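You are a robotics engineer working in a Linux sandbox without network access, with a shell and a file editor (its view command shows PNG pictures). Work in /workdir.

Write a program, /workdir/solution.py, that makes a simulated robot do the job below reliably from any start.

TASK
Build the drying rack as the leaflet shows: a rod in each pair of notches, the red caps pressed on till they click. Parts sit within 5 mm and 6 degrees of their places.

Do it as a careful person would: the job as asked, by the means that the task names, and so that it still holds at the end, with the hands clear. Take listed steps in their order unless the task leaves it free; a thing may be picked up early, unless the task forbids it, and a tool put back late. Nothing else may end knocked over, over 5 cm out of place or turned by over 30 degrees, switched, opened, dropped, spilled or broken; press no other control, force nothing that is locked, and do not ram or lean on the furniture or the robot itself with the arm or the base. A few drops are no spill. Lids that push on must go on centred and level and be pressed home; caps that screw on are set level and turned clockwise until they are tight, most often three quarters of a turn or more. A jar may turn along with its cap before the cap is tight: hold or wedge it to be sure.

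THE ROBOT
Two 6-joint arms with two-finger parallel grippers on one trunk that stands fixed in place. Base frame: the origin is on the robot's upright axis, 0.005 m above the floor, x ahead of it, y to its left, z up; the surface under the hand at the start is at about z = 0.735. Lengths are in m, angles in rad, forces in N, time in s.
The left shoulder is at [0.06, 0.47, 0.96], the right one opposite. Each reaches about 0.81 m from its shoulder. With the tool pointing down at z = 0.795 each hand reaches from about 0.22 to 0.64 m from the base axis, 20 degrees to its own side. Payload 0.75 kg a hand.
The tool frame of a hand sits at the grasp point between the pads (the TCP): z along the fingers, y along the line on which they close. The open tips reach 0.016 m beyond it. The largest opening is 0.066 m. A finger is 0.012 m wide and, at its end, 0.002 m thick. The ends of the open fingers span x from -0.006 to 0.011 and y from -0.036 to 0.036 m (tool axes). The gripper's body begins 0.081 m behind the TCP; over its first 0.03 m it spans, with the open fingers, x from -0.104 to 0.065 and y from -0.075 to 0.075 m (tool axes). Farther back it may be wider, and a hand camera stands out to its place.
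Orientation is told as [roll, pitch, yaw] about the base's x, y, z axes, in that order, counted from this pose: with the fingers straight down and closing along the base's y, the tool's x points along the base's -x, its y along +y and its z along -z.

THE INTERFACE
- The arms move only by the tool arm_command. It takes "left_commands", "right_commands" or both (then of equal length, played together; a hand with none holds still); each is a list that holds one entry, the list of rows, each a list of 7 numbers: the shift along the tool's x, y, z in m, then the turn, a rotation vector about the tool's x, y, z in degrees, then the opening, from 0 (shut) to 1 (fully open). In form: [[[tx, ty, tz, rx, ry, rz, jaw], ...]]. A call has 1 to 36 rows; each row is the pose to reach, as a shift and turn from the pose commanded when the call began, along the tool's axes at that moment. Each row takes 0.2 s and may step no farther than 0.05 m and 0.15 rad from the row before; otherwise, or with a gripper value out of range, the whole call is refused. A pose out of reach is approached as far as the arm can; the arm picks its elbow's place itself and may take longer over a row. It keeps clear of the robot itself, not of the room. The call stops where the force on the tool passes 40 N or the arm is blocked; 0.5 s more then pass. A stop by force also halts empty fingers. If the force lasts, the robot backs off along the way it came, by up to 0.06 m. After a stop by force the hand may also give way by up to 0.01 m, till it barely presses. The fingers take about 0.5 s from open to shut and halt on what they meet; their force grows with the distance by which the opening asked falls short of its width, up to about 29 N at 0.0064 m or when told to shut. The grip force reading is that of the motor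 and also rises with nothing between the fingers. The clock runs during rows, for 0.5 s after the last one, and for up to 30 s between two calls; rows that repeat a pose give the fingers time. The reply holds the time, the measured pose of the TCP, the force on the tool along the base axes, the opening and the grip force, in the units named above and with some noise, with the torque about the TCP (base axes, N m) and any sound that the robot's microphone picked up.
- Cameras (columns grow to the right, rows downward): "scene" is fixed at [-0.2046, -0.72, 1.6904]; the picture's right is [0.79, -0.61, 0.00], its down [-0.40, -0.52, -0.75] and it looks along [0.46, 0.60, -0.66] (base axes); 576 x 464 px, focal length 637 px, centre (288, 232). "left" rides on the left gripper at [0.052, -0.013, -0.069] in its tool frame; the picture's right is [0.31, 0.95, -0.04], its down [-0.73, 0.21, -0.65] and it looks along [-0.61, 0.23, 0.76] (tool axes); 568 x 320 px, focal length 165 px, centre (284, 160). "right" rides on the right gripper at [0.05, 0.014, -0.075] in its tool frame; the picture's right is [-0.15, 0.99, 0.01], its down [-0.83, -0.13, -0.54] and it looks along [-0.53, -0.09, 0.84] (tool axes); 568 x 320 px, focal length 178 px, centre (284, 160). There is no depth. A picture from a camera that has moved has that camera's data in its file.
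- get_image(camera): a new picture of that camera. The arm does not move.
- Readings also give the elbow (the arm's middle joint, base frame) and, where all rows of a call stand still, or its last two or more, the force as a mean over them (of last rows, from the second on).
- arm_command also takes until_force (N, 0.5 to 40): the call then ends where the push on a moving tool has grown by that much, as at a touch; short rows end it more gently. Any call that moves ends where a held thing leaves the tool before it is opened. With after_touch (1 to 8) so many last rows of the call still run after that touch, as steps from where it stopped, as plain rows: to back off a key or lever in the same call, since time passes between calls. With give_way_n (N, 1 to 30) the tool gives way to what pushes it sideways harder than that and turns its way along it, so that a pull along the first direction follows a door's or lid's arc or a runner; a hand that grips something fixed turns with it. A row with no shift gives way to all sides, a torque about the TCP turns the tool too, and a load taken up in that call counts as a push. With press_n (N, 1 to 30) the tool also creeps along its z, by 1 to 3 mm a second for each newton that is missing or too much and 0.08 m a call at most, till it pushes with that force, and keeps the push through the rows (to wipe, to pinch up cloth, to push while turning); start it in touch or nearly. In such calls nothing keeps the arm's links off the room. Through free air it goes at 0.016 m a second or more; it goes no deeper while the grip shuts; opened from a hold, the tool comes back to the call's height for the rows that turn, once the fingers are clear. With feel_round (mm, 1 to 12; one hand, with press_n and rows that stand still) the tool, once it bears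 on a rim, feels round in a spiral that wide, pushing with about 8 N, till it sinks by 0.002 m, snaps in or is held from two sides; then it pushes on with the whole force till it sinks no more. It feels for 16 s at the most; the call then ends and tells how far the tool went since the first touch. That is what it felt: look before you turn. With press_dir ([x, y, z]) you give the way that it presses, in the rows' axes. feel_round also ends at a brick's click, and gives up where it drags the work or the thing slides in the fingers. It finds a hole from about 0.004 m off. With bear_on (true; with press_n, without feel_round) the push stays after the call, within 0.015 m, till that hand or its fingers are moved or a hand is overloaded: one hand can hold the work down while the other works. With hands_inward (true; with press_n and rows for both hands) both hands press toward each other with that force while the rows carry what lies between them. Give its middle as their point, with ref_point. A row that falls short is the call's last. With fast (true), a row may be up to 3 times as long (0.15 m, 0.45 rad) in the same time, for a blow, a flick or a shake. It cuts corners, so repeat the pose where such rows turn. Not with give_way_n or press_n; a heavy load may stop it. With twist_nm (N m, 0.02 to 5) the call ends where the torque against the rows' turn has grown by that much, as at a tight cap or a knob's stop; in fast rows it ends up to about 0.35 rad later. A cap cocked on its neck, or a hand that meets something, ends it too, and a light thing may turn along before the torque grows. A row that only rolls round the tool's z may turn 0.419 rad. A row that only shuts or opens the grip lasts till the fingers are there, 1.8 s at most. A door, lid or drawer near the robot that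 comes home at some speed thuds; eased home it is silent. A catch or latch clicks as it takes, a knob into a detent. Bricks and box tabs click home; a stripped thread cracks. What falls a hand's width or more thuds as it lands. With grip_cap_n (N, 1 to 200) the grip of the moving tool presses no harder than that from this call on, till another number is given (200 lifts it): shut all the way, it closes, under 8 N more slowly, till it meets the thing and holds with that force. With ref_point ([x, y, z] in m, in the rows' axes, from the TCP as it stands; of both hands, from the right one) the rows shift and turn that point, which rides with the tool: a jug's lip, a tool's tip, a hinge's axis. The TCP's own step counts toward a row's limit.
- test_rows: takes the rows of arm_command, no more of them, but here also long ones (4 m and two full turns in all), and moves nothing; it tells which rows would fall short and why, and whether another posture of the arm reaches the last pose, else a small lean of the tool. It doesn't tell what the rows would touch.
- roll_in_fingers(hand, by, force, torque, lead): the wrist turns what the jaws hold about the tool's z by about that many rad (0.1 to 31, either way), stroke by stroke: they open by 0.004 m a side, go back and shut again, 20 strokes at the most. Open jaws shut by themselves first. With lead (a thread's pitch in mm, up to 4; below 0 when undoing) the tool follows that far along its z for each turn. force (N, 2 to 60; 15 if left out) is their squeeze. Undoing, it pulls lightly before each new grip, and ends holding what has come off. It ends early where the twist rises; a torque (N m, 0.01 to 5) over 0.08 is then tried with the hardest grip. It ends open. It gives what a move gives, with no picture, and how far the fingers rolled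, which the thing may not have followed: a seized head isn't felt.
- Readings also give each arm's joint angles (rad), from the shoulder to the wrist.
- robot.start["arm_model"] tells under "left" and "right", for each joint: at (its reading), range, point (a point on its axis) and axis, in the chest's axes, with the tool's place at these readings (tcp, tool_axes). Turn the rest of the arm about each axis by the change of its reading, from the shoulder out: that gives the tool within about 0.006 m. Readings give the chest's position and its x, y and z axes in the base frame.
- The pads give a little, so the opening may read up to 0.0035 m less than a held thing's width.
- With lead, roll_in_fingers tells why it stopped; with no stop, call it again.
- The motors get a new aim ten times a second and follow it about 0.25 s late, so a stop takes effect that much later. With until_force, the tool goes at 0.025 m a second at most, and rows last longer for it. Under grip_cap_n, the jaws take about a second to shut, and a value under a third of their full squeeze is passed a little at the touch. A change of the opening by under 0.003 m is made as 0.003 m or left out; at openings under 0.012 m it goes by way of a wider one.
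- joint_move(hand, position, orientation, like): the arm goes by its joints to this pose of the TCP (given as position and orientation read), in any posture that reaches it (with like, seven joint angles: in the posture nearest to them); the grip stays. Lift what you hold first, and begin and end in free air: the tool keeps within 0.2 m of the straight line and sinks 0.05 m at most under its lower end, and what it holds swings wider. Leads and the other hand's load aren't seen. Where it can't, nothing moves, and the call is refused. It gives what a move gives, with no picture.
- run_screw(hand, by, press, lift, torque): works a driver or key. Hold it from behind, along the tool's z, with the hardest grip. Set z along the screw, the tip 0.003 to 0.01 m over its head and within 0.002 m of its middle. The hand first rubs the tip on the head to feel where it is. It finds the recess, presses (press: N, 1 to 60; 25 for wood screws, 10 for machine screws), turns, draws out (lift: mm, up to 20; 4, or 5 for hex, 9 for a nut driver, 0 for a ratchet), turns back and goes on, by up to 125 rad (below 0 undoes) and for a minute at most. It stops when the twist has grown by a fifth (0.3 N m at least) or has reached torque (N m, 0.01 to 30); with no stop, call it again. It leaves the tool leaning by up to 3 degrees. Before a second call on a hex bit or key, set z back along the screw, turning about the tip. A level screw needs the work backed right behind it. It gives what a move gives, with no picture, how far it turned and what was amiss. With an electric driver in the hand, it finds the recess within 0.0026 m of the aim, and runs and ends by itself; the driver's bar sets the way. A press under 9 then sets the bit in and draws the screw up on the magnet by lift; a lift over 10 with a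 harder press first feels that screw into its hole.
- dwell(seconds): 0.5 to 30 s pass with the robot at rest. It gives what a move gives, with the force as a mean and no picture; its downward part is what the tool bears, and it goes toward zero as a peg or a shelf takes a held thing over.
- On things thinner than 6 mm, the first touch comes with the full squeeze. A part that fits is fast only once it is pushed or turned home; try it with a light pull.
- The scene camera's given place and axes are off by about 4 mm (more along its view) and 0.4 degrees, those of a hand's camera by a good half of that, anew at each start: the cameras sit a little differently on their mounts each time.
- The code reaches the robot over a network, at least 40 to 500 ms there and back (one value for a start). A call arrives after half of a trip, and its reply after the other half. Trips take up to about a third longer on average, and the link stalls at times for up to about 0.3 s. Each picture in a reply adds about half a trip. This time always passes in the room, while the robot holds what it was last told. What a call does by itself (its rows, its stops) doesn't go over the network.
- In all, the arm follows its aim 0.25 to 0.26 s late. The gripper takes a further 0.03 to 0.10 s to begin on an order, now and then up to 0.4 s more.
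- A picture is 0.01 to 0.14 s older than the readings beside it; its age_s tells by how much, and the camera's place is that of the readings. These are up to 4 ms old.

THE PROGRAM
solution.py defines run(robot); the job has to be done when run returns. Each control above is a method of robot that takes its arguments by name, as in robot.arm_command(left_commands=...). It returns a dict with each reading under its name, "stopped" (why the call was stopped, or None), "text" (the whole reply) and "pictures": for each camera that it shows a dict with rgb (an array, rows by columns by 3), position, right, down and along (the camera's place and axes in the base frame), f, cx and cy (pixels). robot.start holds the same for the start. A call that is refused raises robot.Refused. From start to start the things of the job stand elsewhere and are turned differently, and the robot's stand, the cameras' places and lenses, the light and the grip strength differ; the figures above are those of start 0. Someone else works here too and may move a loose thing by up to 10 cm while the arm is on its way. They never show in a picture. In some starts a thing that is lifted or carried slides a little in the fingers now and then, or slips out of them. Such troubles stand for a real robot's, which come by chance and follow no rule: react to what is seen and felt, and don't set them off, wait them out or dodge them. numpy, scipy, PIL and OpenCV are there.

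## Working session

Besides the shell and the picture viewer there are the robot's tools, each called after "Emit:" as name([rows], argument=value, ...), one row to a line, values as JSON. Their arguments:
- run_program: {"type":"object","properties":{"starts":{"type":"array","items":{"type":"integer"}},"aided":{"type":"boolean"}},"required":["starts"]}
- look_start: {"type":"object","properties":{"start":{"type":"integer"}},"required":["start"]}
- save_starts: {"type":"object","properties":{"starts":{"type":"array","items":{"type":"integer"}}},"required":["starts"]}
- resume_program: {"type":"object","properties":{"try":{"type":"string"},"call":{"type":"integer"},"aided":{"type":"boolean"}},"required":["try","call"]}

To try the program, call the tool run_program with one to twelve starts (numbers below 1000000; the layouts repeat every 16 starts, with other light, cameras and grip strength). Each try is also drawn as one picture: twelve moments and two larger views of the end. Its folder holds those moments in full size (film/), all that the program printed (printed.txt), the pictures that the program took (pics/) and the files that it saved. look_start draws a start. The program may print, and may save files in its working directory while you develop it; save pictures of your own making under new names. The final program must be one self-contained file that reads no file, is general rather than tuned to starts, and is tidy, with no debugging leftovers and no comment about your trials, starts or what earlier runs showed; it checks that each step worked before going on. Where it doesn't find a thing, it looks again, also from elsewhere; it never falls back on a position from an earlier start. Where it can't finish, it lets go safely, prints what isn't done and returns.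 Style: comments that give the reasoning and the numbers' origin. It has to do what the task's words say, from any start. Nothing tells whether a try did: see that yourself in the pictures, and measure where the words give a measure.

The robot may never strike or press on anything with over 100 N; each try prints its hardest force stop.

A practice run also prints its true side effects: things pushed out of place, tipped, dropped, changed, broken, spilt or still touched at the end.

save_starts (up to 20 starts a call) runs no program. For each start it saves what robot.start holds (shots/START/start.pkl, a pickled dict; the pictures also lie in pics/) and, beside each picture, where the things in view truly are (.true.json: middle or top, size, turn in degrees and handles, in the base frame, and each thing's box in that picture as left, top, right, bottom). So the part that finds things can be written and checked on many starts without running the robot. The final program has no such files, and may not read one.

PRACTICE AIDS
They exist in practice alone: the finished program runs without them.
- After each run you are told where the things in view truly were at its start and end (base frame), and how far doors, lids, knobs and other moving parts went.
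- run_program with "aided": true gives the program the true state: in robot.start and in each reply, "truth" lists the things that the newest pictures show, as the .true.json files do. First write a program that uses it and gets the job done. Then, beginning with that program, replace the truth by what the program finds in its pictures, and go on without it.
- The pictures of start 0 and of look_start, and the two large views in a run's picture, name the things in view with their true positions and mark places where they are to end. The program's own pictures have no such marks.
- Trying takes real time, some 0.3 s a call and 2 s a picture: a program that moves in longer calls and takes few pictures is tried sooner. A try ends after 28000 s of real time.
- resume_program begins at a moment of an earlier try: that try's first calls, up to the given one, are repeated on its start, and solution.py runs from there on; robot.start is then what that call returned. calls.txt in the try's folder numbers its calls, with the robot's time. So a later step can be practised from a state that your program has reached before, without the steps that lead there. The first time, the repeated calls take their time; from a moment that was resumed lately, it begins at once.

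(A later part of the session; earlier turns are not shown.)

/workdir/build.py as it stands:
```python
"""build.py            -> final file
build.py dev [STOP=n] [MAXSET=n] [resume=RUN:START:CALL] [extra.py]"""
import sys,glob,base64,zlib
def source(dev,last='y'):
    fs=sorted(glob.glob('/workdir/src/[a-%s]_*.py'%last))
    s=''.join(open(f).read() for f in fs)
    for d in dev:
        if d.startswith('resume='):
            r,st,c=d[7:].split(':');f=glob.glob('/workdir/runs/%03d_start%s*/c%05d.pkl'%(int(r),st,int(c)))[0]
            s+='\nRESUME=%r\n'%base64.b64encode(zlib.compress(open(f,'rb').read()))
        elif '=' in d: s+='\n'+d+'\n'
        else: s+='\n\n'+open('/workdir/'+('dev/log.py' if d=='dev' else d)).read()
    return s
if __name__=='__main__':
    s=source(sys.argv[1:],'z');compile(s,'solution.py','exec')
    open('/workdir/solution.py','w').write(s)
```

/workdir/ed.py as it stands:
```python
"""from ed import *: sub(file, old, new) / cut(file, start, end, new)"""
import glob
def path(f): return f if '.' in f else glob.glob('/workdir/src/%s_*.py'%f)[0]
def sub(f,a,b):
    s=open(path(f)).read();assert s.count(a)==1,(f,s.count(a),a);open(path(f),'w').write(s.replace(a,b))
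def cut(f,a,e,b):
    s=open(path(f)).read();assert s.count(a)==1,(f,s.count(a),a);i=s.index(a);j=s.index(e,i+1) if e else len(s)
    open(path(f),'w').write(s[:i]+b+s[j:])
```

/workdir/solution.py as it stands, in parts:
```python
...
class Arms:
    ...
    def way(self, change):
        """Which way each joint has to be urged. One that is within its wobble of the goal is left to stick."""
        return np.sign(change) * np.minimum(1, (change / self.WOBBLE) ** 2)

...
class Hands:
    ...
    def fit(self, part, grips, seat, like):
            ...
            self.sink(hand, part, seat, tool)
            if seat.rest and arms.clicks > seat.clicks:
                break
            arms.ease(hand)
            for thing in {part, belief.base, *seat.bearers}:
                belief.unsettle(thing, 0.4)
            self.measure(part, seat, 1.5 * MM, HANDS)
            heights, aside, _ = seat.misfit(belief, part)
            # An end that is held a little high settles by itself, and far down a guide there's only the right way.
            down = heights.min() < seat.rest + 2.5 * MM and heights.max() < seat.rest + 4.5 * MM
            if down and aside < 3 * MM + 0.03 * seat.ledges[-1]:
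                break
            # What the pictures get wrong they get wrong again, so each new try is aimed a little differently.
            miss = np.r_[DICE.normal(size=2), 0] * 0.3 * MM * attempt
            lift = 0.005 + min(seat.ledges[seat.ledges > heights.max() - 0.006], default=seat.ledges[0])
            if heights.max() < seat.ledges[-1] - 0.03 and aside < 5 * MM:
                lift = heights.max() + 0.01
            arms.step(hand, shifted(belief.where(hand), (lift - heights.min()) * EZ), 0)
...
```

```bash
cd /workdir && cat src/j_hands.py
```

```text
# ---------------------------------------------------------------- handling

class Hands:
    """Takes parts up, passes them over and sets them in, with a look before and after each move that matters."""

    NEAR = 0.023  # back from the grip by this much, the fingertips are just clear of a part

    def __init__(self, belief, arms, eyes):
        self.belief, self.arms, self.eyes = belief, arms, eyes

    def holds(self, hand):
        return self.belief.opening[hand] > 0.004

    def check_hold(self, hand, part):
        if not self.holds(hand):
            raise Setback("the %s has left the %s hand" % (part.kind, hand))

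    def back_off(self, hand, opening):
        """Opens just enough, and leaves along the fingers."""
        self.arms.ease(hand)
        self.arms.grip(hand, opening)
        self.belief.loosen(hand)
        T = self.belief.where(hand)
        for back in (self.NEAR, STANDOFF):
            self.arms.step(hand, T @ pose(-back * EZ), 0)

    def let_go(self, part, grips, parent, T, sigma):
        """The part is booked to its new place first, so that it isn't taken for lost if the hand snags on leaving."""
        hand = part.parent
        self.belief.put(part, parent, T, sigma)
        self.belief.bound_for[hand] = []
        self.back_off(hand, grips.opening)

    def take(self, hand, part, grips, hold):
        """Closes a hand on a part that lies somewhere or is held out by the other hand."""
        belief, arms = self.belief, self.arms

        def tool(back):
            return belief.where(part) @ hold @ pose(-back * EZ)

        def pinches():
            return pinch_gap(belief, grips, part, belief.where(hand)[None])[0] < 2.5 * MM

        wide = Room(belief, hand).gaps(inverse(hand, tool(STANDOFF)), Arms.FULL_OPENING)[0] > 0.012
        arms.grip(hand, Arms.FULL_OPENING if wide else grips.opening)
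        arms.travel(hand, tool(STANDOFF))
        belief.unsettle(part)
        for _ in range(2):
            if self.eyes.look(hand, [part]).get(part, 0) < Eyes.TRUSTED:
                raise Setback("the %s isn't where it was seen" % part.kind, part)
            arms.grip(hand, grips.opening)
            arms.settle(hand, tool(self.NEAR), 1.3 * MM, [PAD], 4)
        try:
            arms.step(hand, tool(0.006))  # the rest of the way slowly: a tray's rim may be in it
            arms.settle(hand, tool(0), MM, [PAD], 3)
            for rise in (MM, 2 * MM, 3 * MM):
                if pinches():
                    arms.step(hand, shifted(tool(0), rise * EZ))
            if pinches() or arms.off(hand, tool(0), [PAD]) > 3 * MM:
                raise Setback("the fingers don't get round the %s" % part.kind)
            arms.grip(hand, 0)
            # On a full grip the pads give by 1 to 2 mm, on a bare edge by more. The task allows for up to 3.5 mm.
            if not -0.5 * MM < grips.width - belief.opening[hand] < np.clip(len(part.snags), 2.4, 4) * MM:
                raise Setback("the fingers haven't closed squarely on the %s" % part.kind, part)
        except Setback:
            part.snags.append(tool(0))
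            arms.trim[hand] *= 0.3  # what was learnt against an obstacle is wrong
            self.back_off(hand, grips.opening)
            raise
        part.snags.clear()
        # Closing has centred the part and squared it between the pads.
        slip = gap(pose(PAD), inv(belief.where(hand)) @ tool(0) @ pose(PAD)) * (1, 0, 1, 0, 1, 0)
        T = belief.where(hand) @ advanced(pose(PAD), slip) @ pose(-PAD) @ inv(hold)
        belief.put(part, hand, T, spread((1.5, 0.8, 1.5), (0.6, 1.2, 0.6)), belief.where(hand))

    def pick(self, hand, part, grips, hold):
        if part.parent == "table":
            part.origin = self.belief.berth(part)
        self.eyes.stand_aside(OTHER[hand])
        self.take(hand, part, grips, hold)
        T = self.belief.where(hand)
        for by in way_out(self.belief, part):
            self.arms.step(hand, shifted(T, by))
        self.check_hold(hand, part)

    def lay_down(self, part, grips):
        """Lowers a held part until something bears it, and only then lets go."""
        belief, arms, hand = self.belief, self.arms, part.parent
        T = resting_place(belief, grips, part)
        tool = T @ inv(part.local)
        self.eyes.stand_aside(OTHER[hand])
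        arms.travel(hand, shifted(tool, 0.05 * EZ))
        arms.settle(hand, shifted(tool, 0.025 * EZ), 1.5 * MM)
        height, push = np.inf, 0
        while push < 4:
            height, before = belief.where(hand)[2, 3] - tool[2, 3], height
            push += 2 * (before - height < 1.5 * MM)
            arms.step(hand, shifted(tool, (height - 4 * MM) * EZ), push)
        self.let_go(part, grips, "table", T, spread(4, 3))

    def pass_over(self, part, grips, offer, hold):
        giver = part.parent
        self.eyes.stand_aside(OTHER[giver])
        self.arms.travel(giver, offer)
        self.check_hold(giver, part)
        self.belief.unsettle(part)
        for camera in ("scene", giver):
            self.eyes.look(camera, [part])
        self.take(OTHER[giver], part, grips, hold)
        self.back_off(giver, grips.opening + 0.008)

    def measure(self, part, seat, accuracy, cameras):
        """Looks, from more sides if need be, until it is known to within accuracy how a part stands to its seat."""
        belief, support = self.belief, {part: 0}
        mouths = np.c_[seat.points(belief), np.zeros(len(seat.mates))]
        around = [thing for thing in belief.on(belief.base) if apart(mouths, belief.balls(thing)) < 0.015]
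        things = [thing for thing in dict.fromkeys([belief.base, *around, *seat.bearers]) if thing is not part] + [part]
        for views_left in (3, 2, 1, 0):
            for camera in cameras:
                for thing, value in self.eyes.look(camera, things).items():
                    support[thing] = max(value, support.get(thing, 0))
            lift = np.clip(seat.misfit(belief, part)[0].mean(), 0, seat.hover)
            doubts = [(*np.linalg.eigh(belief.uncertainty(part, bearer, point)), point)
                      for bearer, point in zip(seat.bearers, seat.points(belief, min(lift, seat.ledges[0])))]
            variances, axes, worst = max(doubts, key=lambda doubt: doubt[0][2])
            # A bearer may be covered by now, or half in shadow, but it mustn't be plainly absent.
            unseen = [part] * int(support[part] < Eyes.TRUSTED) + [b for b in seat.bearers if support.get(b, 1) < 0.25]
            if not views_left or not unseen and variances[2] < (accuracy * (1.6 - 0.2 * views_left)) ** 2:
                break
            spots = np.r_[seat.points(belief, seat.ledges[0] if part.kind == "post" else min(lift, seat.ledges[0])),
                          [worst] * (len(doubts) - 1) or np.zeros((0, 3))]
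            points = np.r_[(spots + np.linspace(-0.01, 0.03, 5)[:, None, None] * EZ).reshape(-1, 3),
                           belief.landmarks(part)[::3]]
            cameras = []
            for hand in self.eyes.free_hands(worst):
                if self.eyes.vantage(hand, points, things, 0.11, lambda q, sight: -0.3 * abs(sight @ axes[:, 2])):
                    cameras = [hand]
                    break
        if unseen:
            raise Setback("the %s isn't where it should be" % unseen[0].kind, unseen[0])

    def sink(self, hand, part, seat, tool):
        """Lowers a part in short steps until it goes no farther: gently on a ledge or at home, firmly in between."""
        belief, push = self.belief, 0.0
        height = seat.misfit(belief, part)[0].mean()
        for _ in range(45):
            most = seat.force if 2 * MM < height < seat.ledges[-1] - 3 * MM else min(seat.force, 3)
            stride = np.clip(abs(height - np.r_[seat.ledges, 0]).min() - 2 * MM, 3 * MM, 14 * MM)
            self.arms.step(hand, tool(height - stride), min(push, most))
            self.check_hold(hand, part)
            height, before = seat.misfit(belief, part)[0].mean(), height
            if height < (seat.rest or -5 * MM):
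                break
            if before - height > 1.5 * MM:
                push *= 0.6 if height > 0.012 else 1
            elif push >= most:
                break
            else:
                push = 1.7 * push + 1.5

    def fit(self, part, grips, seat, like):
        """Carries a held part to its seat, lines it up by the pictures, pushes it home and lets go."""
        belief, arms, hand = self.belief, self.arms, part.parent
        miss = np.zeros(3)

        def tool(lift):
            return shifted(seat.pose(belief, lift, like), miss) @ inv(part.local)

        def line_up(lift):
            mouths = apply(inv(tool(lift)), seat.points(belief, lift))
            arms.settle(hand, tool(lift), 0.4 * seat.leeway, mouths)

        self.eyes.stand_aside(OTHER[hand])
        arms.travel(hand, tool(seat.hover))
        way_down = np.array([tool(seat.hover / 2), tool(0), tool(0) @ pose(-STANDOFF * EZ)])
        belief.bound_for[hand] = inverse(hand, way_down)
        for thing in {part, belief.base, *seat.bearers}:
            belief.unsettle(thing)
        self.measure(part, seat, 0.35 * seat.leeway, ("scene", hand))
        lift = seat.ledges[0] + 0.005
        for attempt in range(6):
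            line_up(lift)
            belief.unsettle(part, 0.3)
            self.measure(part, seat, 0.3 * seat.leeway, HANDS)
            line_up(lift)
            self.sink(hand, part, seat, tool)
            if seat.rest and arms.clicks > seat.clicks:
                break
            arms.ease(hand)
            for thing in {part, belief.base, *seat.bearers}:
                belief.unsettle(thing, 0.4)
            self.measure(part, seat, 1.5 * MM, HANDS)
            heights, aside, _ = seat.misfit(belief, part)
            # An end that is held a little high settles by itself, and far down a guide there's no way but the right one.
            down = heights.min() < seat.rest + 2.5 * MM and heights.max() < seat.rest + 4.5 * MM
            if down and aside < 3 * MM + 0.03 * seat.ledges[-1]:
                break
            # What the pictures get wrong they get wrong again, so each new try is aimed a little differently.
            miss = np.r_[DICE.normal(size=2), 0] * 0.3 * MM * attempt
            lift = 0.005 + min(seat.ledges[seat.ledges > heights.max() - 0.006], default=seat.ledges[0])
            if heights.max() < seat.ledges[-1] - 0.03 and aside < 5 * MM:
                lift = heights.max() + 0.01
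            arms.step(hand, shifted(belief.where(hand), (lift - heights.min()) * EZ), 0)
        else:
            raise Setback("the %s doesn't go in" % part.kind)
        # Let go of, it settles; which way round it lies makes no difference from here on.
        slide = (belief.where(part) - seat.pose(belief))[:3, 3] * (0.5, 0.5, 0)
        seat.part = part
        self.let_go(part, grips, belief.base, shifted(seat.pose(belief, 0.3 * seat.rest), slide), spread(0.8, 0.3))

    def press(self, part, seat, hand, touch):
        """Presses a cap with the fingertips, harder and harder until it clicks. The pads would slip on it.

        The tips stand 9 mm apart, just within its flat top: on a single point the post would lean away.
        """
        belief, arms = self.belief, self.arms

        def tool(height):
            return pose(np.r_[belief.middle(part)[:2], height]) @ touch

        def level():
            return belief.where(hand)[2, 3] - touch[2, 3]

        self.eyes.stand_aside(OTHER[hand])
        arms.travel(hand, tool(seat.pose(belief, seat.hover)[2, 3]))
        belief.unsettle(part, 0.7)
        for _ in range(2):
            if self.eyes.look(hand, [belief.base, part]).get(part, 1) < 0.33:
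                raise Setback("the cap isn't on its post", part)
            arms.grip(hand, 0.009 * belief.scale)
            arms.settle(hand, tool(belief.where(part)[2, 3] + 0.006), 1.5 * MM, [TIPS.mean(0)], 3)
        # The task tells of 5 to 25 N. The reading has the joints' friction in it, and at 40 N the arm stops by itself.
        for push in (0, 1, 2, 4, 8, 13, 17, 20, 23, 26, 29, 32, 35):
            arms.step(hand, tool(level() - 2.5 * MM), push)
            slid_off = level() < seat.pose(belief)[2, 3] - 0.005
            hard = norm(arms.reply[hand + "_wrist_force"]) > 34 + 2 * seat.setbacks
            if arms.clicks > seat.clicks or slid_off or hard:
                break
        arms.ease(hand)
        arms.step(hand, tool(level() + 0.035), 0)
        arms.grip(hand, Arms.FULL_OPENING)
        for thing in belief.on(belief.base):  # the posts have play in their sockets, and may lean anew
            belief.unsettle(thing, 0.7)
```

```bash
cd /workdir && cat src/g_looking.py
```

```text
# ---------------------------------------------------------------- looking

class Eyes:
    """Takes the pictures, and brings the cameras to where they see well."""

    TRUSTED = 0.45  # a fit with less support is taken to have missed

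    def __init__(self, robot, belief, arms):
        self.robot, self.belief, self.arms = robot, belief, arms
        self.last = {camera: View(camera, robot.get_image(camera=camera)["pictures"][camera])
                     for camera in (*HANDS, "scene")}
        belief.mount["scene"] = self.last["scene"].given
        for hand in HANDS:
            belief.mount[hand] = inv(arms.read_pose(hand)) @ self.last[hand].given
            belief.limbs[hand] = limbs(belief.mount[hand][:3, 3])

    def snap(self, camera):
        self.last[camera].maps.clear()  # they are large, and can be drawn anew
        view = self.last[camera] = View(camera, self.robot.get_image(camera=camera)["pictures"][camera])
        self.recall(view)
        return view

    def recall(self, view):
        """A hand camera's place tells where its arm read to be."""
        if view.camera in HANDS:
            self.belief.read(view.camera, inverse(view.camera, view.given @ inv(self.belief.mount[view.camera])))

    def study(self, view, things):
        """Fits the things one by one, so that each narrows the search for the next. Gives those in sight."""
        belief, fits = self.belief, {}
        for thing in things:
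            fit = Fitter(belief, view, thing).run()
            if not fit or fit.length < 20:
                continue
            if fit.support < 0.6 and fit.share > 0.35:
                P = belief.P.copy()
                belief.unsettle(thing, 3)
                moved = Fitter(belief, view, thing).run()
                if moved and moved.share > 0.35 and moved.support > max(0.58, fit.support + 0.15):
                    fit = moved
                else:
                    belief.P = P
            fits[thing] = fit
            if fit.support > self.TRUSTED:
                belief.learn(*fit.update)
        return fits

    def look(self, camera, things):
        """The support that a new picture gives to each of the things that should be in it."""
        if not any(Fitter(self.belief, self.last[camera], thing).choose_visible() for thing in things):
            return {}
        return {thing: fit.support for thing, fit in self.study(self.snap(camera), things).items()}

    def vantage(self, hand, points, things, near=0.14, bonus=None):
        """Takes the free hand to where its camera sees most of the points. False if there is no such place."""
        belief, n = self.belief, 6000
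        mount = belief.mount[hand]
        sight = unit(np.c_[DICE.normal(size=(n, 2)), -0.25 - abs(DICE.normal(size=n))])
        distance = near + 0.3 * DICE.random(n) ** 2
        eyes = points.mean(0) - sight * distance[:, None]
        # In the tool's axes the clear part of the picture lies ahead of and between the fingertips.
        clear = np.c_[DICE.uniform(-0.6, -0.05, n), DICE.uniform(-0.3, 0.3, n), np.ones(n)]
        R = axes_along(sight, DICE.normal(size=(n, 3))) @ axes_along(clear, EX).swapaxes(1, 2)
        tools = pose(eyes - R @ mount[:3, 3], R)
        q = inverse(hand, tools)
        keep = in_range(q) & in_workspace(tools) & (tools[:, 2, 3] > belief.table + 0.07)
        tools, q, eyes, sight, distance = (a[keep] for a in (tools, q, eyes, sight, distance))
        local = apply(inv(tools), points)
        fingers = np.array([placed(limb.solid, limb.frame([pose()] * 3, Arms.FULL_OPENING), 1, 2 * MM)
                            for limb in belief.limbs[hand] if limb.finger])
        framed = (self.last[hand].shows(apply(inv(mount), local), 14)
                  & ~hidden(fingers, mount[:3, 3], local.reshape(-1, 3)).reshape(local.shape[:2]))
        ease = -1.5 * distance - 0.04 * abs(q - belief.posture(hand)).max(1) - 0.05 * strain(q)
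        ease += bonus(q, sight) if bonus else 0
        room, rated = Room(belief, hand), []
        plate = belief.solids(thing for thing in belief.known() if thing is belief.base)[:1]
        order = np.argsort(-framed.mean(1) - ease)[:500]
        for i in order[room.gaps(q[order], Arms.FULL_OPENING) > 0.03][:30]:
            # Wooden parts show best against the base or, seen from the side, against the room.
            plain = hidden(plate, eyes[i], 8 * points - 7 * eyes[i]) | (unit(points - eyes[i])[:, 2] > -0.4)
            shown = framed[i] & ~hidden(belief.screens(hand, things, q[i]), eyes[i], points)
            share = np.mean(shown * (0.8 + 0.2 * plain))
            rated += [(share + ease[i], i)] if share > 0.2 else []
        for _, i in sorted(rated, reverse=True)[:3]:
            try:
                self.arms.travel(hand, tools[i])
                self.arms.grip(hand, Arms.FULL_OPENING)
                return True
            except Setback:
                continue
        return False

    def stand_aside(self, hand):
        """Takes an arm back, out of the other one's way and out of the scene camera's view of the table."""
        belief = self.belief
        table = np.mgrid[0.22:0.72:12j, -0.58:0.58:24j, 0.76:0.76:1j].reshape(3, -1).T
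        q = np.array([(pan, lift, bend, 0, np.pi - lift - bend, belief.posture(hand)[5].clip(-2.5, 2.5))
                      for pan in np.linspace(-1.5, 1.5, 13)
                      for lift, bend in ((-0.9, 2.5), (-0.4, 2.05), (0, 1.7), (0.5, 1.1))])
        tools = shifted(forward(hand, q)[2], belief[hand, "stand"])
        cost = [hidden(np.concatenate(belief.arm_solids(hand, 3 * MM, posture)), belief.mount["scene"][:3, 3],
                       table).mean() for posture in q] + 0.006 * norm(q - belief.posture(hand))
        cost += (Room(belief, hand).gaps(q) < 0.035) | (abs(abs(tools[:, 1, 3]) - 0.58) > 0.24)
        if norm(q[cost.argmin()] - belief.posture(hand)) > 0.1:
            self.arms.travel(hand, tools[cost.argmin()])

    def overview(self):
        for hand in sorted(HANDS, key=lambda hand: len(self.belief.on(hand)) + 1.5 * DICE.random()):
            self.stand_aside(hand)
        return self.snap("scene")

    def free_hands(self, point):
        """The hands that hold nothing, the nearer one to a point first."""
        free = [hand for hand in HANDS if not self.belief.on(hand)]
        return sorted(free, key=lambda hand: norm(point - SHOULDER[hand]))

    def close_view(self, points, things=(), slant=0.0, near=0.15):
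        """A picture of some points from about above, by the nearer free hand. None if neither gets there."""
        wish = unit(slant * np.r_[unit(DICE.normal(size=2)), 0] - EZ)
        for hand in self.free_hands(points.mean(0)):
            self.stand_aside(OTHER[hand])
            if self.vantage(hand, points, things, near, lambda q, sight: 0.7 * sight @ wish):
                return self.snap(hand)
        return None

    def confirm(self, thing, least):
        """Whether one of three close pictures gives a thing that much support. In the rack it may be hidden in all."""
        self.belief.unsettle(thing)
        covered = built_in = thing.parent is self.belief.base
        for _ in range(3):
            view = self.close_view(self.belief.landmarks(thing), [thing], 0.8)
            fit = view and self.study(view, dict.fromkeys([self.belief.base, thing])).get(thing)
            if fit and fit.support > least and (built_in or fit.weakest > 0.25):
                return True
            covered &= not fit
        return covered

    def inspect(self, cap):
        """Looks closely at a loose cap. How it lies hardly shows from afar, and it may stand hard by the tray's rim."""
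        belief = self.belief
        view = self.close_view(belief.middle(cap) + np.c_[0.025 * circle(12), np.zeros(12)], [cap], 0.25, 0.1)
        belief.unsettle(cap)
        fit = view and self.study(view, [cap]).get(cap)
        if not fit:
            return
        T, place = belief.where(cap), pose(np.r_[belief.middle(cap)[:2], belief.table + 0.02])
        if fit.support < 0.75:
            cap.parent = None
            better = [rival for rival in sightings(belief, view, cap, [place]) if rival.support > fit.support + 0.07]
            fit = max([fit, *better], key=lambda fit: fit.support)
            belief.put(cap, "table", fit.pose if better else T, spread(1.5, 2))
        if fit.support < 0.55:
            raise Setback("the cap isn't where it was seen", cap)
        cap.rims = rims_beside(belief, view, cap)

    def seek(self, kinds, patience):
        """Finds missing parts by following the best hint that any picture gave, until so many in a row led nowhere.

        The scene camera only gives hints: from there a post is seven pixels wide. Where there are no good ones,
        the table is gone over patch by patch.
        """
        belief, view, in_vain = self.belief, self.last["scene"], -1
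        patch = np.c_[0.09 * circle(8), np.zeros(8)] + np.r_[DICE.uniform(-0.05, 0.05, 2), belief.table + 0.03]
        hints = [(0.85, kind, patch + (x, y, 0))
                 for y in (0.1, -0.1, -0.3, -0.5, 0.3, 0.5) for x in (0.33, 0.55) for kind in kinds]
        visited = np.zeros((0, 3))

        def promise(hint):
            worth, kind, points = hint
            core = np.r_[points.mean(0), 0.003][None]
            taken = len(points) > len(patch) and any(apart(core, belief.balls(other)) < 0 for other in belief.known())
            return worth - 0.3 * np.sum(norm(visited - core[:, :3]) < 0.03) - 9 * (taken or not belief.missing(kind))

        while True:
            known = len(belief.known())
            for kind in kinds if view else ():
                fits = find(belief, view, kind, np.inf if view.camera == "scene" else 1.2 if "rail" in kind else 1.1)
                hints += [(merit(fit), kind, belief.landmarks(Thing(kind), fit.pose)) for fit in fits]
            in_vain = in_vain + 1 if known == len(belief.known()) else 0
            if in_vain == patience or not any(belief.missing(kind) for kind in kinds):
                return
            points = max(hints, key=promise)[2]
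            visited = np.r_[visited, [points.mean(0)]]
            view = self.close_view(points, slant=0.3)
            if view:
                self.study(view, [thing for thing in belief.known() if norm(belief.middle(thing) - visited[-1]) < 0.25])

    def find_base(self):
        belief = self.belief
        belief.base.parent = None
        find(belief, self.overview(), "base", 1)
        for y in (0, 0.25, -0.25):
            if not belief.base.parent and (view := self.close_view(np.c_[0.15 * circle(8) + (0.48, y), [0.9] * 8])):
                find(belief, view, "base", 1)
        if not belief.base.parent:
            raise Setback("the base isn't to be seen")
        if not len(belief.leaflet):
            # The leaflet stands behind the base, roughly square to it, and leans back; this slab is in front of it.
            B = belief.where(belief.base)
            facing = pose(B[:3, 3], rot(0.6 * wrap(heading(B[:3, 1]), np.pi) * EZ))
            slab = box((0, -0.22, 0.06), (0.1, 0.22, 0.4))
            belief.leaflet = placed(slab[None], facing @ pose(0.17 * EX, rot(35 * DEG * EY)))

    def calibrate(self):
        """Each camera looks at the base out of very different postures, which tells the arm's errors apart."""
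        belief, base = self.belief, self.belief.base
        belief.x, belief.P = np.zeros(len(belief.x)), np.diag(belief.prior ** 2)
        self.find_base()
        views = [self.last["scene"]]
        points = apply(belief.where(base), base.shape.edges[::40, :3])
        for hand in HANDS:
            postures = [belief.posture(hand)]

            def novelty(q, _):
                return 0.4 * norm((q[:, None] - postures) * (1, 1, 1, 1, 1.5, 0.6)).min(1).clip(0, 1.5)

            for _ in range(6):
                if self.vantage(hand, points, [base], 0.2, novelty):
                    postures.append(belief.posture(hand))
                    views.append(self.snap(hand))
                    self.study(views[-1], [base])
            self.stand_aside(hand)
        views.append(self.snap("scene"))
        first, last = (Fitter(belief, view, base).run() for view in (views[0], views[-1]))
        if first and last and abs(first.support - last.support) > 0.15:
            raise Setback("the base was moved meanwhile")
        # The first fits were reckoned about poses that were degrees off, so all are gone through once more.
        now, agreed = dict(belief.reading), []
        belief.P = np.diag(belief.prior ** 2)
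        belief.unsettle(base, 4)
        for view in views:
            self.recall(view)
            agreed += [view.camera for fit in self.study(view, [base]).values() if fit.support > self.TRUSTED]
        for hand in HANDS:
            belief.read(hand, now[hand])
        if min(agreed.count(hand) for hand in HANDS) < 4:
            raise Setback("the pictures of the base don't agree")
```

```bash
cd /workdir && cat > e1.py <<'E'
from ed import *
sub('j',"            # An end that is held a little high settles by itself, and far down a guide there's no way but the right one.\n","            # An end that is held a little high settles by itself, and far down a guide there's only the right way.\n")
E
python e1.py && python build.py && awk 'length>120' solution.py | wc -l && (OMP_NUM_THREADS=1 timeout 500 python t_plan.py 0 1 2 3 4 5 6 7 > tmp/p1.txt 2>&1 & OMP_NUM_THREADS=1 timeout 500 python t_plan.py 8 9 10 11 12 13 14 15 > tmp/p2.txt 2>&1; wait); grep -c inf tmp/p1.txt tmp/p2.txt; tail -12 tmp/p1.txt
```

```text
0
tmp/p1.txt:0
tmp/p2.txt:0
0 [0.42 0.14] | r(57v)1.7 rl(118v)4.5 r(57v)2.0 r(118v)3.3 | rl(top71)5.6 rl(side-33)3.9 | l1.6 l1.5 l1.7 l1.6 | r(sh0)1.4 rl(side-33)3.5 | r2.2 r_l5.7 r1.7 r_l5.4 | l1.6 l1.7 l1.6 l1.7 45s
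1 [0.52 0.03] | rl(123v)3.7 r(109v)1.5 r(109v)1.9 r(109v)1.5 | rl(side-35)3.7 r(top74)4.3 | l1.6 l1.5 l1.4 l1.3 | rl(side-35)3.5 r(sh0)1.2 | r_l5.6 r1.5 r_l5.0 r1.5 | l1.5 l1.5 l1.3 l1.3 34s
2 [0.4  0.17] | r(105v)1.8 rl(118v)4.6 r(57v)2.2 r(105v)4.5 | lr(side-33)4.3 rl(side33)3.9 | l1.7 l1.7 l1.6 l1.7 | r(sh-33)1.6 rl(side33)3.5 | r4.5 r_l5.8 r1.7 r_l5.5 | l1.7 l1.8 l1.4 l1.4 43s
3 [ 0.48 -0.1 ] | r(64v)1.6 r(64v)1.4 r(64v)1.4 r(64v)1.3 | rl(side-38)3.6 r(sh38)1.3 | l1.8 l1.6 l1.5 l1.3 | rl(side38)3.7 r(sh0)1.2 | r_l5.1 r1.3 r1.3 r1.2 | l1.8 l1.5 l1.4 l1.7 37s
4 [ 0.52 -0.  ] | rl(123v)3.7 r(59v)1.4 r(59v)1.6 r(59v)1.3 | rl(side35)3.9 r(sh-35)1.9 | l1.7 l1.6 l1.3 l1.3 | rl(side-35)3.6 r(sh0)1.2 | r_l5.7 r1.6 r_l5.0 r1.5 | l1.5 l1.5 l1.2 l1.2 30s
5 [ 0.57 -0.06] | rl(126v)3.7 r(61v)1.4 r(61v)1.2 r(61v)1.1 | rl(side36)3.7 r(top-76)3.1 | lr3.4 l2.0 l1.7 l1.6 | rl(side36)3.7 r(sh0)1.2 | r_l7.9 r1.5 r2.0 r1.4 | lr3.5 l1.8 l1.7 l1.3 23s
6 [ 0.51 -0.05] | r(105v)2.0 r(105v)1.5 r(57v)1.6 r(57v)1.3 | rl(side33)4.6 r(sh33)1.5 | l1.8 l1.8 l1.5 l1.5 | rl(side33)3.6 r(sh0)1.1 | r_l6.5 r1.8 r2.3 r1.7 | l1.9 l1.8 l1.5 l1.3 29s
7 [ 0.48 -0.  ] | r(106v)1.7 r(120v)2.8 r(106v)2.5 r(120v)5.1 | r(top72)3.1 rl(side-34)3.8 | l2.0 l1.9 l1.8 l1.9 | r(sh0)1.5 r(top72)2.9 | r1.7 r_l5.6 r1.6 r1.7 | l1.9 l2.0 l1.8 l1.7 30s
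MB 153
```

Emit:
run_program(starts=[129,131,132,135,137,138,139,143])

```text
start 129: the program ran to its end; ended at 1701 s after 1247 calls; force stops 0; side effects: none; picture: runs/021_start129/film.png
truly, at the start (base frame, m): drying rack base middle [0.519, 0.03, 0.761], turned -104.0 degrees; wooden rack post middle [0.581, -0.275, 0.759], turned -176.0 degrees; wooden rack post middle [0.544, -0.278, 0.759], turned -176.0 degrees; wooden rack post middle [0.507, -0.281, 0.759], turned -176.0 degrees; wooden rack post middle [0.468, -0.268, 0.759], turned 4.0 degrees; teal notched rail middle [0.389, -0.277, 0.755], turned -174.0 degrees; teal notched rail middle [0.348, -0.29, 0.755], turned -178.0 degrees; wooden drying rod middle [0.418, 0.445, 0.758], turned 95.0 degrees; wooden drying rod middle [0.421, 0.414, 0.758], turned -85.0 degrees; wooden drying rod middle [0.423, 0.383, 0.758], turned -85.0 degrees; wooden drying rod middle [0.426, 0.351, 0.758], turned -85.0 degrees; yellow notched rail middle [0.428, -0.284, 0.755], turned 4.0 degrees; yellow notched rail middle [0.301, -0.306, 0.755], turned 3.0 degrees; wooden drying rod middle [0.428, 0.32, 0.758], turned -85.0 degrees; wooden drying rod middle [0.431, 0.289, 0.758], turned -85.0 degrees; wooden drying rod middle [0.433, 0.257, 0.758], turned -85.0 degrees
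truly, at the end (base frame, m): drying rack base middle [0.519, 0.03, 0.761], turned -104.0 degrees; wooden rack post middle [0.412, -0.069, 0.852], turned 95.0 degrees; wooden rack post middle [0.471, 0.169, 0.852], turned 64.0 degrees; wooden rack post middle [0.627, 0.13, 0.852], turned 124.0 degrees; teal notched rail middle [0.49, -0.089, 0.855], turned 76.0 degrees; teal notched rail middle [0.55, 0.149, 0.855], turned -104.0 degrees; wooden drying rod middle [0.571, 0.018, 0.864], turned 166.0 degrees; wooden drying rod middle [0.537, 0.026, 0.864], turned -14.0 degrees; wooden drying rod middle [0.502, 0.034, 0.864], turned 166.0 degrees; wooden drying rod middle [0.469, 0.044, 0.864], turned 166.0 degrees; yellow notched rail middle [0.49, -0.088, 0.933], turned -104.0 degrees; yellow notched rail middle [0.549, 0.15, 0.933], turned -104.0 degrees; wooden drying rod middle [0.571, 0.018, 0.942], turned 166.0 degrees; wooden drying rod middle [0.537, 0.026, 0.942], turned 166.0 degrees; wooden drying rod middle [0.503, 0.035, 0.942], turned 166.0 degrees; wooden drying rod middle [0.469, 0.043, 0.942], turned 166.0 degrees
The rack is built, and all caps have clicked.

start 131: the program ran to its end; ended at 2110 s after 1268 calls; force stops 0; side effects: none; picture: runs/021_start131/film.png
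truly, at the start (base frame, m): drying rack base middle [0.481, -0.098, 0.772], turned -97.0 degrees; wooden rack post middle [0.631, -0.426, 0.769], turned 174.0 degrees; wooden rack post middle [0.591, -0.422, 0.769], turned 174.0 degrees; wooden rack post middle [0.551, -0.417, 0.769], turned 174.0 degrees; wooden rack post middle [0.511, -0.413, 0.769], turned 174.0 degrees; teal notched rail middle [0.467, -0.405, 0.765], turned 174.0 degrees; teal notched rail middle [0.424, -0.4, 0.765], turned -6.0 degrees; wooden drying rod middle [0.536, 0.343, 0.768], turned 86.0 degrees; wooden drying rod middle [0.534, 0.309, 0.768], turned -94.0 degrees; wooden drying rod middle [0.532, 0.275, 0.768], turned -94.0 degrees; wooden drying rod middle [0.529, 0.241, 0.768], turned -94.0 degrees; yellow notched rail middle [0.337, -0.403, 0.765], turned 178.0 degrees; yellow notched rail middle [0.38, -0.404, 0.765], turned -4.0 degrees; wooden drying rod middle [0.527, 0.208, 0.768], turned -94.0 degrees; wooden drying rod middle [0.525, 0.174, 0.768], turned -94.0 degrees; wooden drying rod middle [0.522, 0.14, 0.768], turned -94.0 degrees
truly, at the end (base frame, m): drying rack base middle [0.481, -0.098, 0.772], turned -97.0 degrees; wooden rack post middle [0.379, -0.218, 0.87], turned 109.0 degrees; wooden rack post middle [0.551, -0.24, 0.87], turned -35.0 degrees; teal notched rail middle [0.466, -0.229, 0.873], turned -97.0 degrees; teal notched rail middle [0.498, 0.033, 0.873], turned -97.0 degrees; wooden drying rod middle [0.539, -0.105, 0.882], turned -7.0 degrees; wooden drying rod middle [0.5, -0.102, 0.882], turned 173.0 degrees; wooden drying rod middle [0.463, -0.096, 0.882], turned 173.0 degrees; wooden drying rod middle [0.425, -0.091, 0.882], turned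 173.0 degrees; yellow notched rail middle [0.498, 0.034, 0.958], turned 83.0 degrees; yellow notched rail middle [0.465, -0.229, 0.958], turned -97.0 degrees; wooden drying rod middle [0.538, -0.105, 0.967], turned 173.0 degrees; wooden drying rod middle [0.501, -0.1, 0.967], turned 173.0 degrees; wooden drying rod middle [0.463, -0.093, 0.967], turned -7.0 degrees; wooden drying rod middle [0.425, -0.092, 0.967], turned -7.0 degrees; red post cap middle [0.379, -0.218, 0.972], turned -132.0 degrees
The rack is built, and all caps have clicked.

start 132: the program ran to its end; ended at 1775 s after 1215 calls; force stops 0; side effects: none; picture: runs/021_start132/film.png
truly, at the start (base frame, m): drying rack base middle [0.518, -0.002, 0.76], turned -105.0 degrees; wooden rack post middle [0.607, -0.307, 0.758], turned 171.0 degrees; wooden rack post middle [0.57, -0.301, 0.758], turned 171.0 degrees; wooden rack post middle [0.533, -0.296, 0.758], turned 171.0 degrees; wooden rack post middle [0.496, -0.29, 0.758], turned 171.0 degrees; teal notched rail middle [0.415, -0.274, 0.754], turned 171.0 degrees; teal notched rail middle [0.336, -0.262, 0.754], turned -9.0 degrees; wooden drying rod middle [0.615, 0.435, 0.757], turned 78.0 degrees; wooden drying rod middle [0.608, 0.404, 0.757], turned -102.0 degrees; wooden drying rod middle [0.601, 0.374, 0.757], turned -102.0 degrees; wooden drying rod middle [0.595, 0.343, 0.757], turned -102.0 degrees; yellow notched rail middle [0.455, -0.28, 0.754], turned 171.0 degrees; yellow notched rail middle [0.375, -0.268, 0.754], turned 174.0 degrees; wooden drying rod middle [0.588, 0.312, 0.757], turned -102.0 degrees; wooden drying rod middle [0.581, 0.281, 0.757], turned -102.0 degrees; wooden drying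 rod middle [0.574, 0.251, 0.757], turned -102.0 degrees
truly, at the end (base frame, m): drying rack base middle [0.518, -0.002, 0.76], turned -105.0 degrees; wooden rack post middle [0.41, -0.1, 0.851], turned -21.0 degrees; wooden rack post middle [0.566, -0.141, 0.851], turned 65.0 degrees; teal notched rail middle [0.488, -0.121, 0.854], turned -105.0 degrees; teal notched rail middle [0.549, 0.117, 0.854], turned 75.0 degrees; wooden drying rod middle [0.536, -0.007, 0.941], turned -15.0 degrees; wooden drying rod middle [0.467, 0.011, 0.863], turned 166.0 degrees; wooden drying rod middle [0.535, -0.007, 0.863], turned -15.0 degrees; wooden drying rod middle [0.57, -0.015, 0.863], turned 165.0 degrees; yellow notched rail middle [0.488, -0.121, 0.932], turned 75.0 degrees; yellow notched rail middle [0.549, 0.117, 0.932], turned -105.0 degrees; wooden drying rod middle [0.501, 0.002, 0.863], turned 165.0 degrees; wooden drying rod middle [0.57, -0.016, 0.941], turned 166.0 degrees; wooden drying rod middle [0.501, 0.003, 0.941], turned -15.0 degrees; wooden drying rod middle [0.467, 0.012, 0.941], turned -14.0 degrees; red post cap middle [0.41, -0.1, 0.946], turned -174.0 degrees
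The rack is built, and all caps have clicked.

start 135: the program ran to its end; ended at 1881 s after 1146 calls; force stops 0; side effects: none; picture: runs/021_start135/film.png
truly, at the start (base frame, m): drying rack base middle [0.478, -0.004, 0.755], turned -70.0 degrees; wooden rack post middle [0.698, -0.284, 0.752], turned 2.0 degrees; wooden rack post middle [0.662, -0.285, 0.752], turned 2.0 degrees; wooden rack post middle [0.626, -0.286, 0.752], turned 2.0 degrees; wooden rack post middle [0.589, -0.287, 0.752], turned 2.0 degrees; teal notched rail middle [0.432, -0.289, 0.748], turned -179.0 degrees; teal notched rail middle [0.472, -0.287, 0.748], turned -178.0 degrees; wooden drying rod middle [0.393, 0.407, 0.751], turned 102.0 degrees; wooden drying rod middle [0.4, 0.377, 0.751], turned -78.0 degrees; wooden drying rod middle [0.407, 0.347, 0.751], turned -78.0 degrees; wooden drying rod middle [0.413, 0.317, 0.751], turned -78.0 degrees; yellow notched rail middle [0.55, -0.294, 0.748], turned 179.0 degrees; yellow notched rail middle [0.511, -0.286, 0.748], turned -178.0 degrees; wooden drying rod middle [0.42, 0.287, 0.751], turned -78.0 degrees; wooden drying rod middle [0.426, 0.257, 0.751], turned -78.0 degrees; wooden drying rod middle [0.433, 0.228, 0.751], turned -78.0 degrees
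truly, at the end (base frame, m): drying rack base middle [0.478, -0.004, 0.755], turned -70.0 degrees; wooden rack post middle [0.363, 0.08, 0.843], turned 89.0 degrees; wooden rack post middle [0.446, -0.144, 0.843], turned 115.0 degrees; wooden rack post middle [0.509, 0.135, 0.843], turned 85.0 degrees; wooden rack post middle [0.593, -0.089, 0.843], turned -11.0 degrees; teal notched rail middle [0.52, -0.117, 0.846], turned 110.0 degrees; teal notched rail middle [0.437, 0.107, 0.846], turned 110.0 degrees; wooden drying rod middle [0.526, 0.015, 0.854], turned 20.0 degrees; wooden drying rod middle [0.494, 0.0, 0.854], turned -160.0 degrees; wooden drying rod middle [0.462, -0.011, 0.854], turned 20.0 degrees; wooden drying rod middle [0.43, -0.023, 0.854], turned 20.0 degrees; yellow notched rail middle [0.436, 0.108, 0.922], turned 110.0 degrees; yellow notched rail middle [0.52, -0.117, 0.922], turned -69.0 degrees; wooden drying rod middle [0.527, 0.014, 0.931], turned -160.0 degrees; wooden drying rod middle [0.494, 0.003, 0.931], turned -159.0 degrees; wooden drying rod middle [0.462, -0.01, 0.931], turned -160.0 degrees
The rack is built, and all caps have clicked.

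start 137: the program ran to its end; ended at 2113 s after 1327 calls; force stops 0; side effects: none; picture: runs/021_start137/film.png
truly, at the start (base frame, m): drying rack base middle [0.49, 0.055, 0.755], turned -79.0 degrees; wooden rack post middle [0.632, -0.288, 0.752], turned 164.0 degrees; wooden rack post middle [0.597, -0.278, 0.752], turned 164.0 degrees; wooden rack post middle [0.562, -0.269, 0.752], turned 164.0 degrees; wooden rack post middle [0.526, -0.259, 0.752], turned 164.0 degrees; teal notched rail middle [0.45, -0.235, 0.748], turned -16.0 degrees; teal notched rail middle [0.412, -0.224, 0.748], turned 164.0 degrees; wooden drying rod middle [0.468, 0.459, 0.751], turned 91.0 degrees; wooden drying rod middle [0.468, 0.429, 0.751], turned -89.0 degrees; wooden drying rod middle [0.469, 0.398, 0.751], turned -89.0 degrees; wooden drying rod middle [0.469, 0.367, 0.751], turned -89.0 degrees; yellow notched rail middle [0.488, -0.245, 0.748], turned -16.0 degrees; yellow notched rail middle [0.38, -0.205, 0.748], turned 163.0 degrees; wooden drying rod middle [0.47, 0.337, 0.751], turned -89.0 degrees; wooden drying rod middle [0.47, 0.306, 0.751], turned -89.0 degrees; wooden drying rod middle [0.471, 0.275, 0.751], turned -89.0 degrees
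truly, at the end (base frame, m): drying rack base middle [0.49, 0.055, 0.755], turned -79.0 degrees; wooden rack post middle [0.39, 0.158, 0.843], turned 35.0 degrees; wooden rack post middle [0.436, -0.077, 0.843], turned -23.0 degrees; wooden rack post middle [0.544, 0.188, 0.843], turned -156.0 degrees; wooden rack post middle [0.59, -0.047, 0.843], turned 68.0 degrees; teal notched rail middle [0.468, 0.173, 0.846], turned -79.0 degrees; teal notched rail middle [0.514, -0.062, 0.846], turned 101.0 degrees; wooden drying rod middle [0.474, 0.053, 0.931], turned -169.0 degrees; wooden drying rod middle [0.44, 0.045, 0.931], turned -169.0 degrees; wooden drying rod middle [0.541, 0.066, 0.855], turned -169.0 degrees; wooden drying rod middle [0.508, 0.057, 0.855], turned -169.0 degrees; yellow notched rail middle [0.468, 0.173, 0.923], turned -79.0 degrees; yellow notched rail middle [0.514, -0.062, 0.923], turned 101.0 degrees; wooden drying rod middle [0.474, 0.05, 0.855], turned -169.0 degrees; wooden drying rod middle [0.44, 0.045, 0.855], turned -169.0 degrees; wooden drying rod middle [0.542, 0.066, 0.931], turned -169.0 degrees
Setback: the cap isn't where it was seen
Setback: a cap had to be searched for
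Setback: no way to bring the rod to its place
Setback: no way to bring the rod to its place
Setback: the rod isn't where it was seen
Setback: the rod isn't where it was seen
The rack is built, and all caps have clicked.

start 138: the program ran to its end; ended at 1948 s after 1310 calls; force stops 0; side effects: none; picture: runs/021_start138/film.png
truly, at the start (base frame, m): drying rack base middle [0.526, 0.051, 0.753], turned -66.0 degrees; wooden rack post middle [0.699, -0.232, 0.751], turned -161.0 degrees; wooden rack post middle [0.664, -0.244, 0.751], turned -161.0 degrees; wooden rack post middle [0.628, -0.256, 0.751], turned -161.0 degrees; wooden rack post middle [0.593, -0.269, 0.751], turned -161.0 degrees; teal notched rail middle [0.514, -0.293, 0.747], turned -161.0 degrees; teal notched rail middle [0.433, -0.333, 0.747], turned 21.0 degrees; wooden drying rod middle [0.396, 0.453, 0.75], turned 103.0 degrees; wooden drying rod middle [0.404, 0.422, 0.75], turned -77.0 degrees; wooden drying rod middle [0.411, 0.391, 0.75], turned -77.0 degrees; wooden drying rod middle [0.418, 0.36, 0.75], turned -77.0 degrees; yellow notched rail middle [0.476, -0.307, 0.747], turned 19.0 degrees; yellow notched rail middle [0.558, -0.288, 0.747], turned -162.0 degrees; wooden drying rod middle [0.426, 0.329, 0.75], turned -77.0 degrees; wooden drying rod middle [0.433, 0.299, 0.75], turned -77.0 degrees; wooden drying rod middle [0.44, 0.268, 0.75], turned -77.0 degrees
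truly, at the end (base frame, m): drying rack base middle [0.526, 0.051, 0.753], turned -66.0 degrees; wooden rack post middle [0.402, 0.13, 0.845], turned 46.0 degrees; wooden rack post middle [0.503, -0.095, 0.845], turned 69.0 degrees; wooden rack post middle [0.55, 0.196, 0.845], turned 162.0 degrees; teal notched rail middle [0.476, 0.163, 0.848], turned -66.0 degrees; teal notched rail middle [0.577, -0.062, 0.848], turned -66.0 degrees; wooden drying rod middle [0.576, 0.071, 0.857], turned -156.0 degrees; wooden drying rod middle [0.544, 0.056, 0.857], turned 24.0 degrees; wooden drying rod middle [0.51, 0.043, 0.857], turned 24.0 degrees; wooden drying rod middle [0.478, 0.028, 0.857], turned 24.0 degrees; yellow notched rail middle [0.576, -0.062, 0.927], turned 114.0 degrees; yellow notched rail middle [0.476, 0.164, 0.927], turned 114.0 degrees; wooden drying rod middle [0.575, 0.073, 0.936], turned -156.0 degrees; wooden drying rod middle [0.542, 0.058, 0.936], turned -156.0 degrees; wooden drying rod middle [0.51, 0.043, 0.936], turned 24.0 degrees; wooden drying rod middle [0.477, 0.029, 0.936], turned 24.0 degrees
Setback: something is in the way of the right hand
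The rack is built, and all caps have clicked.

start 139: the program ran to its end; ended at 1999 s after 1172 calls; force stops 0; side effects: none; picture: runs/021_start139/film.png
truly, at the start (base frame, m): drying rack base middle [0.46, 0.0, 0.77], turned -75.0 degrees; wooden rack post middle [0.624, -0.241, 0.768], turned -157.0 degrees; wooden rack post middle [0.591, -0.256, 0.768], turned -157.0 degrees; wooden rack post middle [0.559, -0.27, 0.768], turned -157.0 degrees; wooden rack post middle [0.526, -0.284, 0.768], turned -157.0 degrees; teal notched rail middle [0.381, -0.343, 0.764], turned -157.0 degrees; teal notched rail middle [0.452, -0.312, 0.764], turned 23.0 degrees; wooden drying rod middle [0.363, 0.415, 0.767], turned -84.0 degrees; wooden drying rod middle [0.366, 0.385, 0.767], turned -84.0 degrees; wooden drying rod middle [0.369, 0.355, 0.767], turned -84.0 degrees; wooden drying rod middle [0.372, 0.325, 0.767], turned -84.0 degrees; yellow notched rail middle [0.488, -0.297, 0.764], turned -157.0 degrees; yellow notched rail middle [0.42, -0.334, 0.764], turned 26.0 degrees; wooden drying rod middle [0.376, 0.295, 0.767], turned -84.0 degrees; wooden drying rod middle [0.379, 0.265, 0.767], turned -84.0 degrees; wooden drying rod middle [0.382, 0.235, 0.767], turned -84.0 degrees
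truly, at the end (base frame, m): drying rack base middle [0.46, 0.0, 0.77], turned -75.0 degrees; wooden rack post middle [0.355, 0.093, 0.857], turned 26.0 degrees; wooden rack post middle [0.416, -0.134, 0.857], turned 99.0 degrees; wooden rack post middle [0.504, 0.133, 0.857], turned 67.0 degrees; teal notched rail middle [0.49, -0.114, 0.86], turned 105.0 degrees; teal notched rail middle [0.43, 0.113, 0.86], turned 105.0 degrees; wooden drying rod middle [0.51, 0.013, 0.869], turned -165.0 degrees; wooden drying rod middle [0.477, 0.004, 0.869], turned 15.0 degrees; wooden drying rod middle [0.445, -0.006, 0.869], turned 15.0 degrees; wooden drying rod middle [0.412, -0.015, 0.869], turned -165.0 degrees; yellow notched rail middle [0.43, 0.113, 0.936], turned 105.0 degrees; yellow notched rail middle [0.49, -0.114, 0.936], turned -75.0 degrees; wooden drying rod middle [0.509, 0.012, 0.944], turned -165.0 degrees; wooden drying rod middle [0.476, 0.005, 0.944], turned -165.0 degrees; wooden drying rod middle [0.444, -0.007, 0.944], turned -165.0 degrees; wooden drying rod middle [0.411, -0.014, 0.944], turned 15.0 degrees
The rack is built, and all caps have clicked.

start 143: the program ran to its end; ended at 1594 s after 1218 calls; force stops 0; side effects: none; picture: runs/021_start143/film.png
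truly, at the start (base frame, m): drying rack base middle [0.504, -0.119, 0.755], turned -110.0 degrees; wooden rack post middle [0.619, -0.394, 0.752], turned -166.0 degrees; wooden rack post middle [0.583, -0.403, 0.752], turned 14.0 degrees; wooden rack post middle [0.548, -0.411, 0.752], turned 14.0 degrees; wooden rack post middle [0.513, -0.42, 0.752], turned 14.0 degrees; teal notched rail middle [0.475, -0.426, 0.749], turned -166.0 degrees; teal notched rail middle [0.355, -0.474, 0.749], turned 14.0 degrees; wooden drying rod middle [0.548, 0.32, 0.751], turned -82.0 degrees; wooden drying rod middle [0.553, 0.29, 0.751], turned -82.0 degrees; wooden drying rod middle [0.557, 0.259, 0.751], turned -82.0 degrees; wooden drying rod middle [0.561, 0.229, 0.751], turned -82.0 degrees; yellow notched rail middle [0.399, -0.444, 0.749], turned 14.0 degrees; yellow notched rail middle [0.437, -0.435, 0.749], turned -166.0 degrees; wooden drying rod middle [0.565, 0.199, 0.751], turned -82.0 degrees; wooden drying rod middle [0.57, 0.169, 0.751], turned -82.0 degrees; wooden drying rod middle [0.574, 0.139, 0.751], turned -82.0 degrees
truly, at the end (base frame, m): drying rack base middle [0.504, -0.119, 0.755], turned -110.0 degrees; wooden rack post middle [0.39, -0.203, 0.842], turned 98.0 degrees; wooden rack post middle [0.472, 0.019, 0.842], turned 9.0 degrees; wooden rack post middle [0.536, -0.257, 0.842], turned 96.0 degrees; wooden rack post middle [0.618, -0.035, 0.842], turned 65.0 degrees; teal notched rail middle [0.463, -0.23, 0.845], turned 70.0 degrees; teal notched rail middle [0.545, -0.008, 0.845], turned 70.0 degrees; wooden drying rod middle [0.552, -0.136, 0.854], turned 160.0 degrees; wooden drying rod middle [0.52, -0.125, 0.854], turned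 160.0 degrees; wooden drying rod middle [0.488, -0.114, 0.854], turned 160.0 degrees; wooden drying rod middle [0.456, -0.102, 0.854], turned 160.0 degrees; yellow notched rail middle [0.545, -0.009, 0.921], turned 70.0 degrees; yellow notched rail middle [0.463, -0.231, 0.921], turned 70.0 degrees; wooden drying rod middle [0.551, -0.138, 0.93], turned 160.0 degrees; wooden drying rod middle [0.52, -0.125, 0.93], turned 160.0 degrees; wooden drying rod middle [0.489, -0.112, 0.93], turned 160.0 degrees
The rack is built, and all caps have clicked.
```

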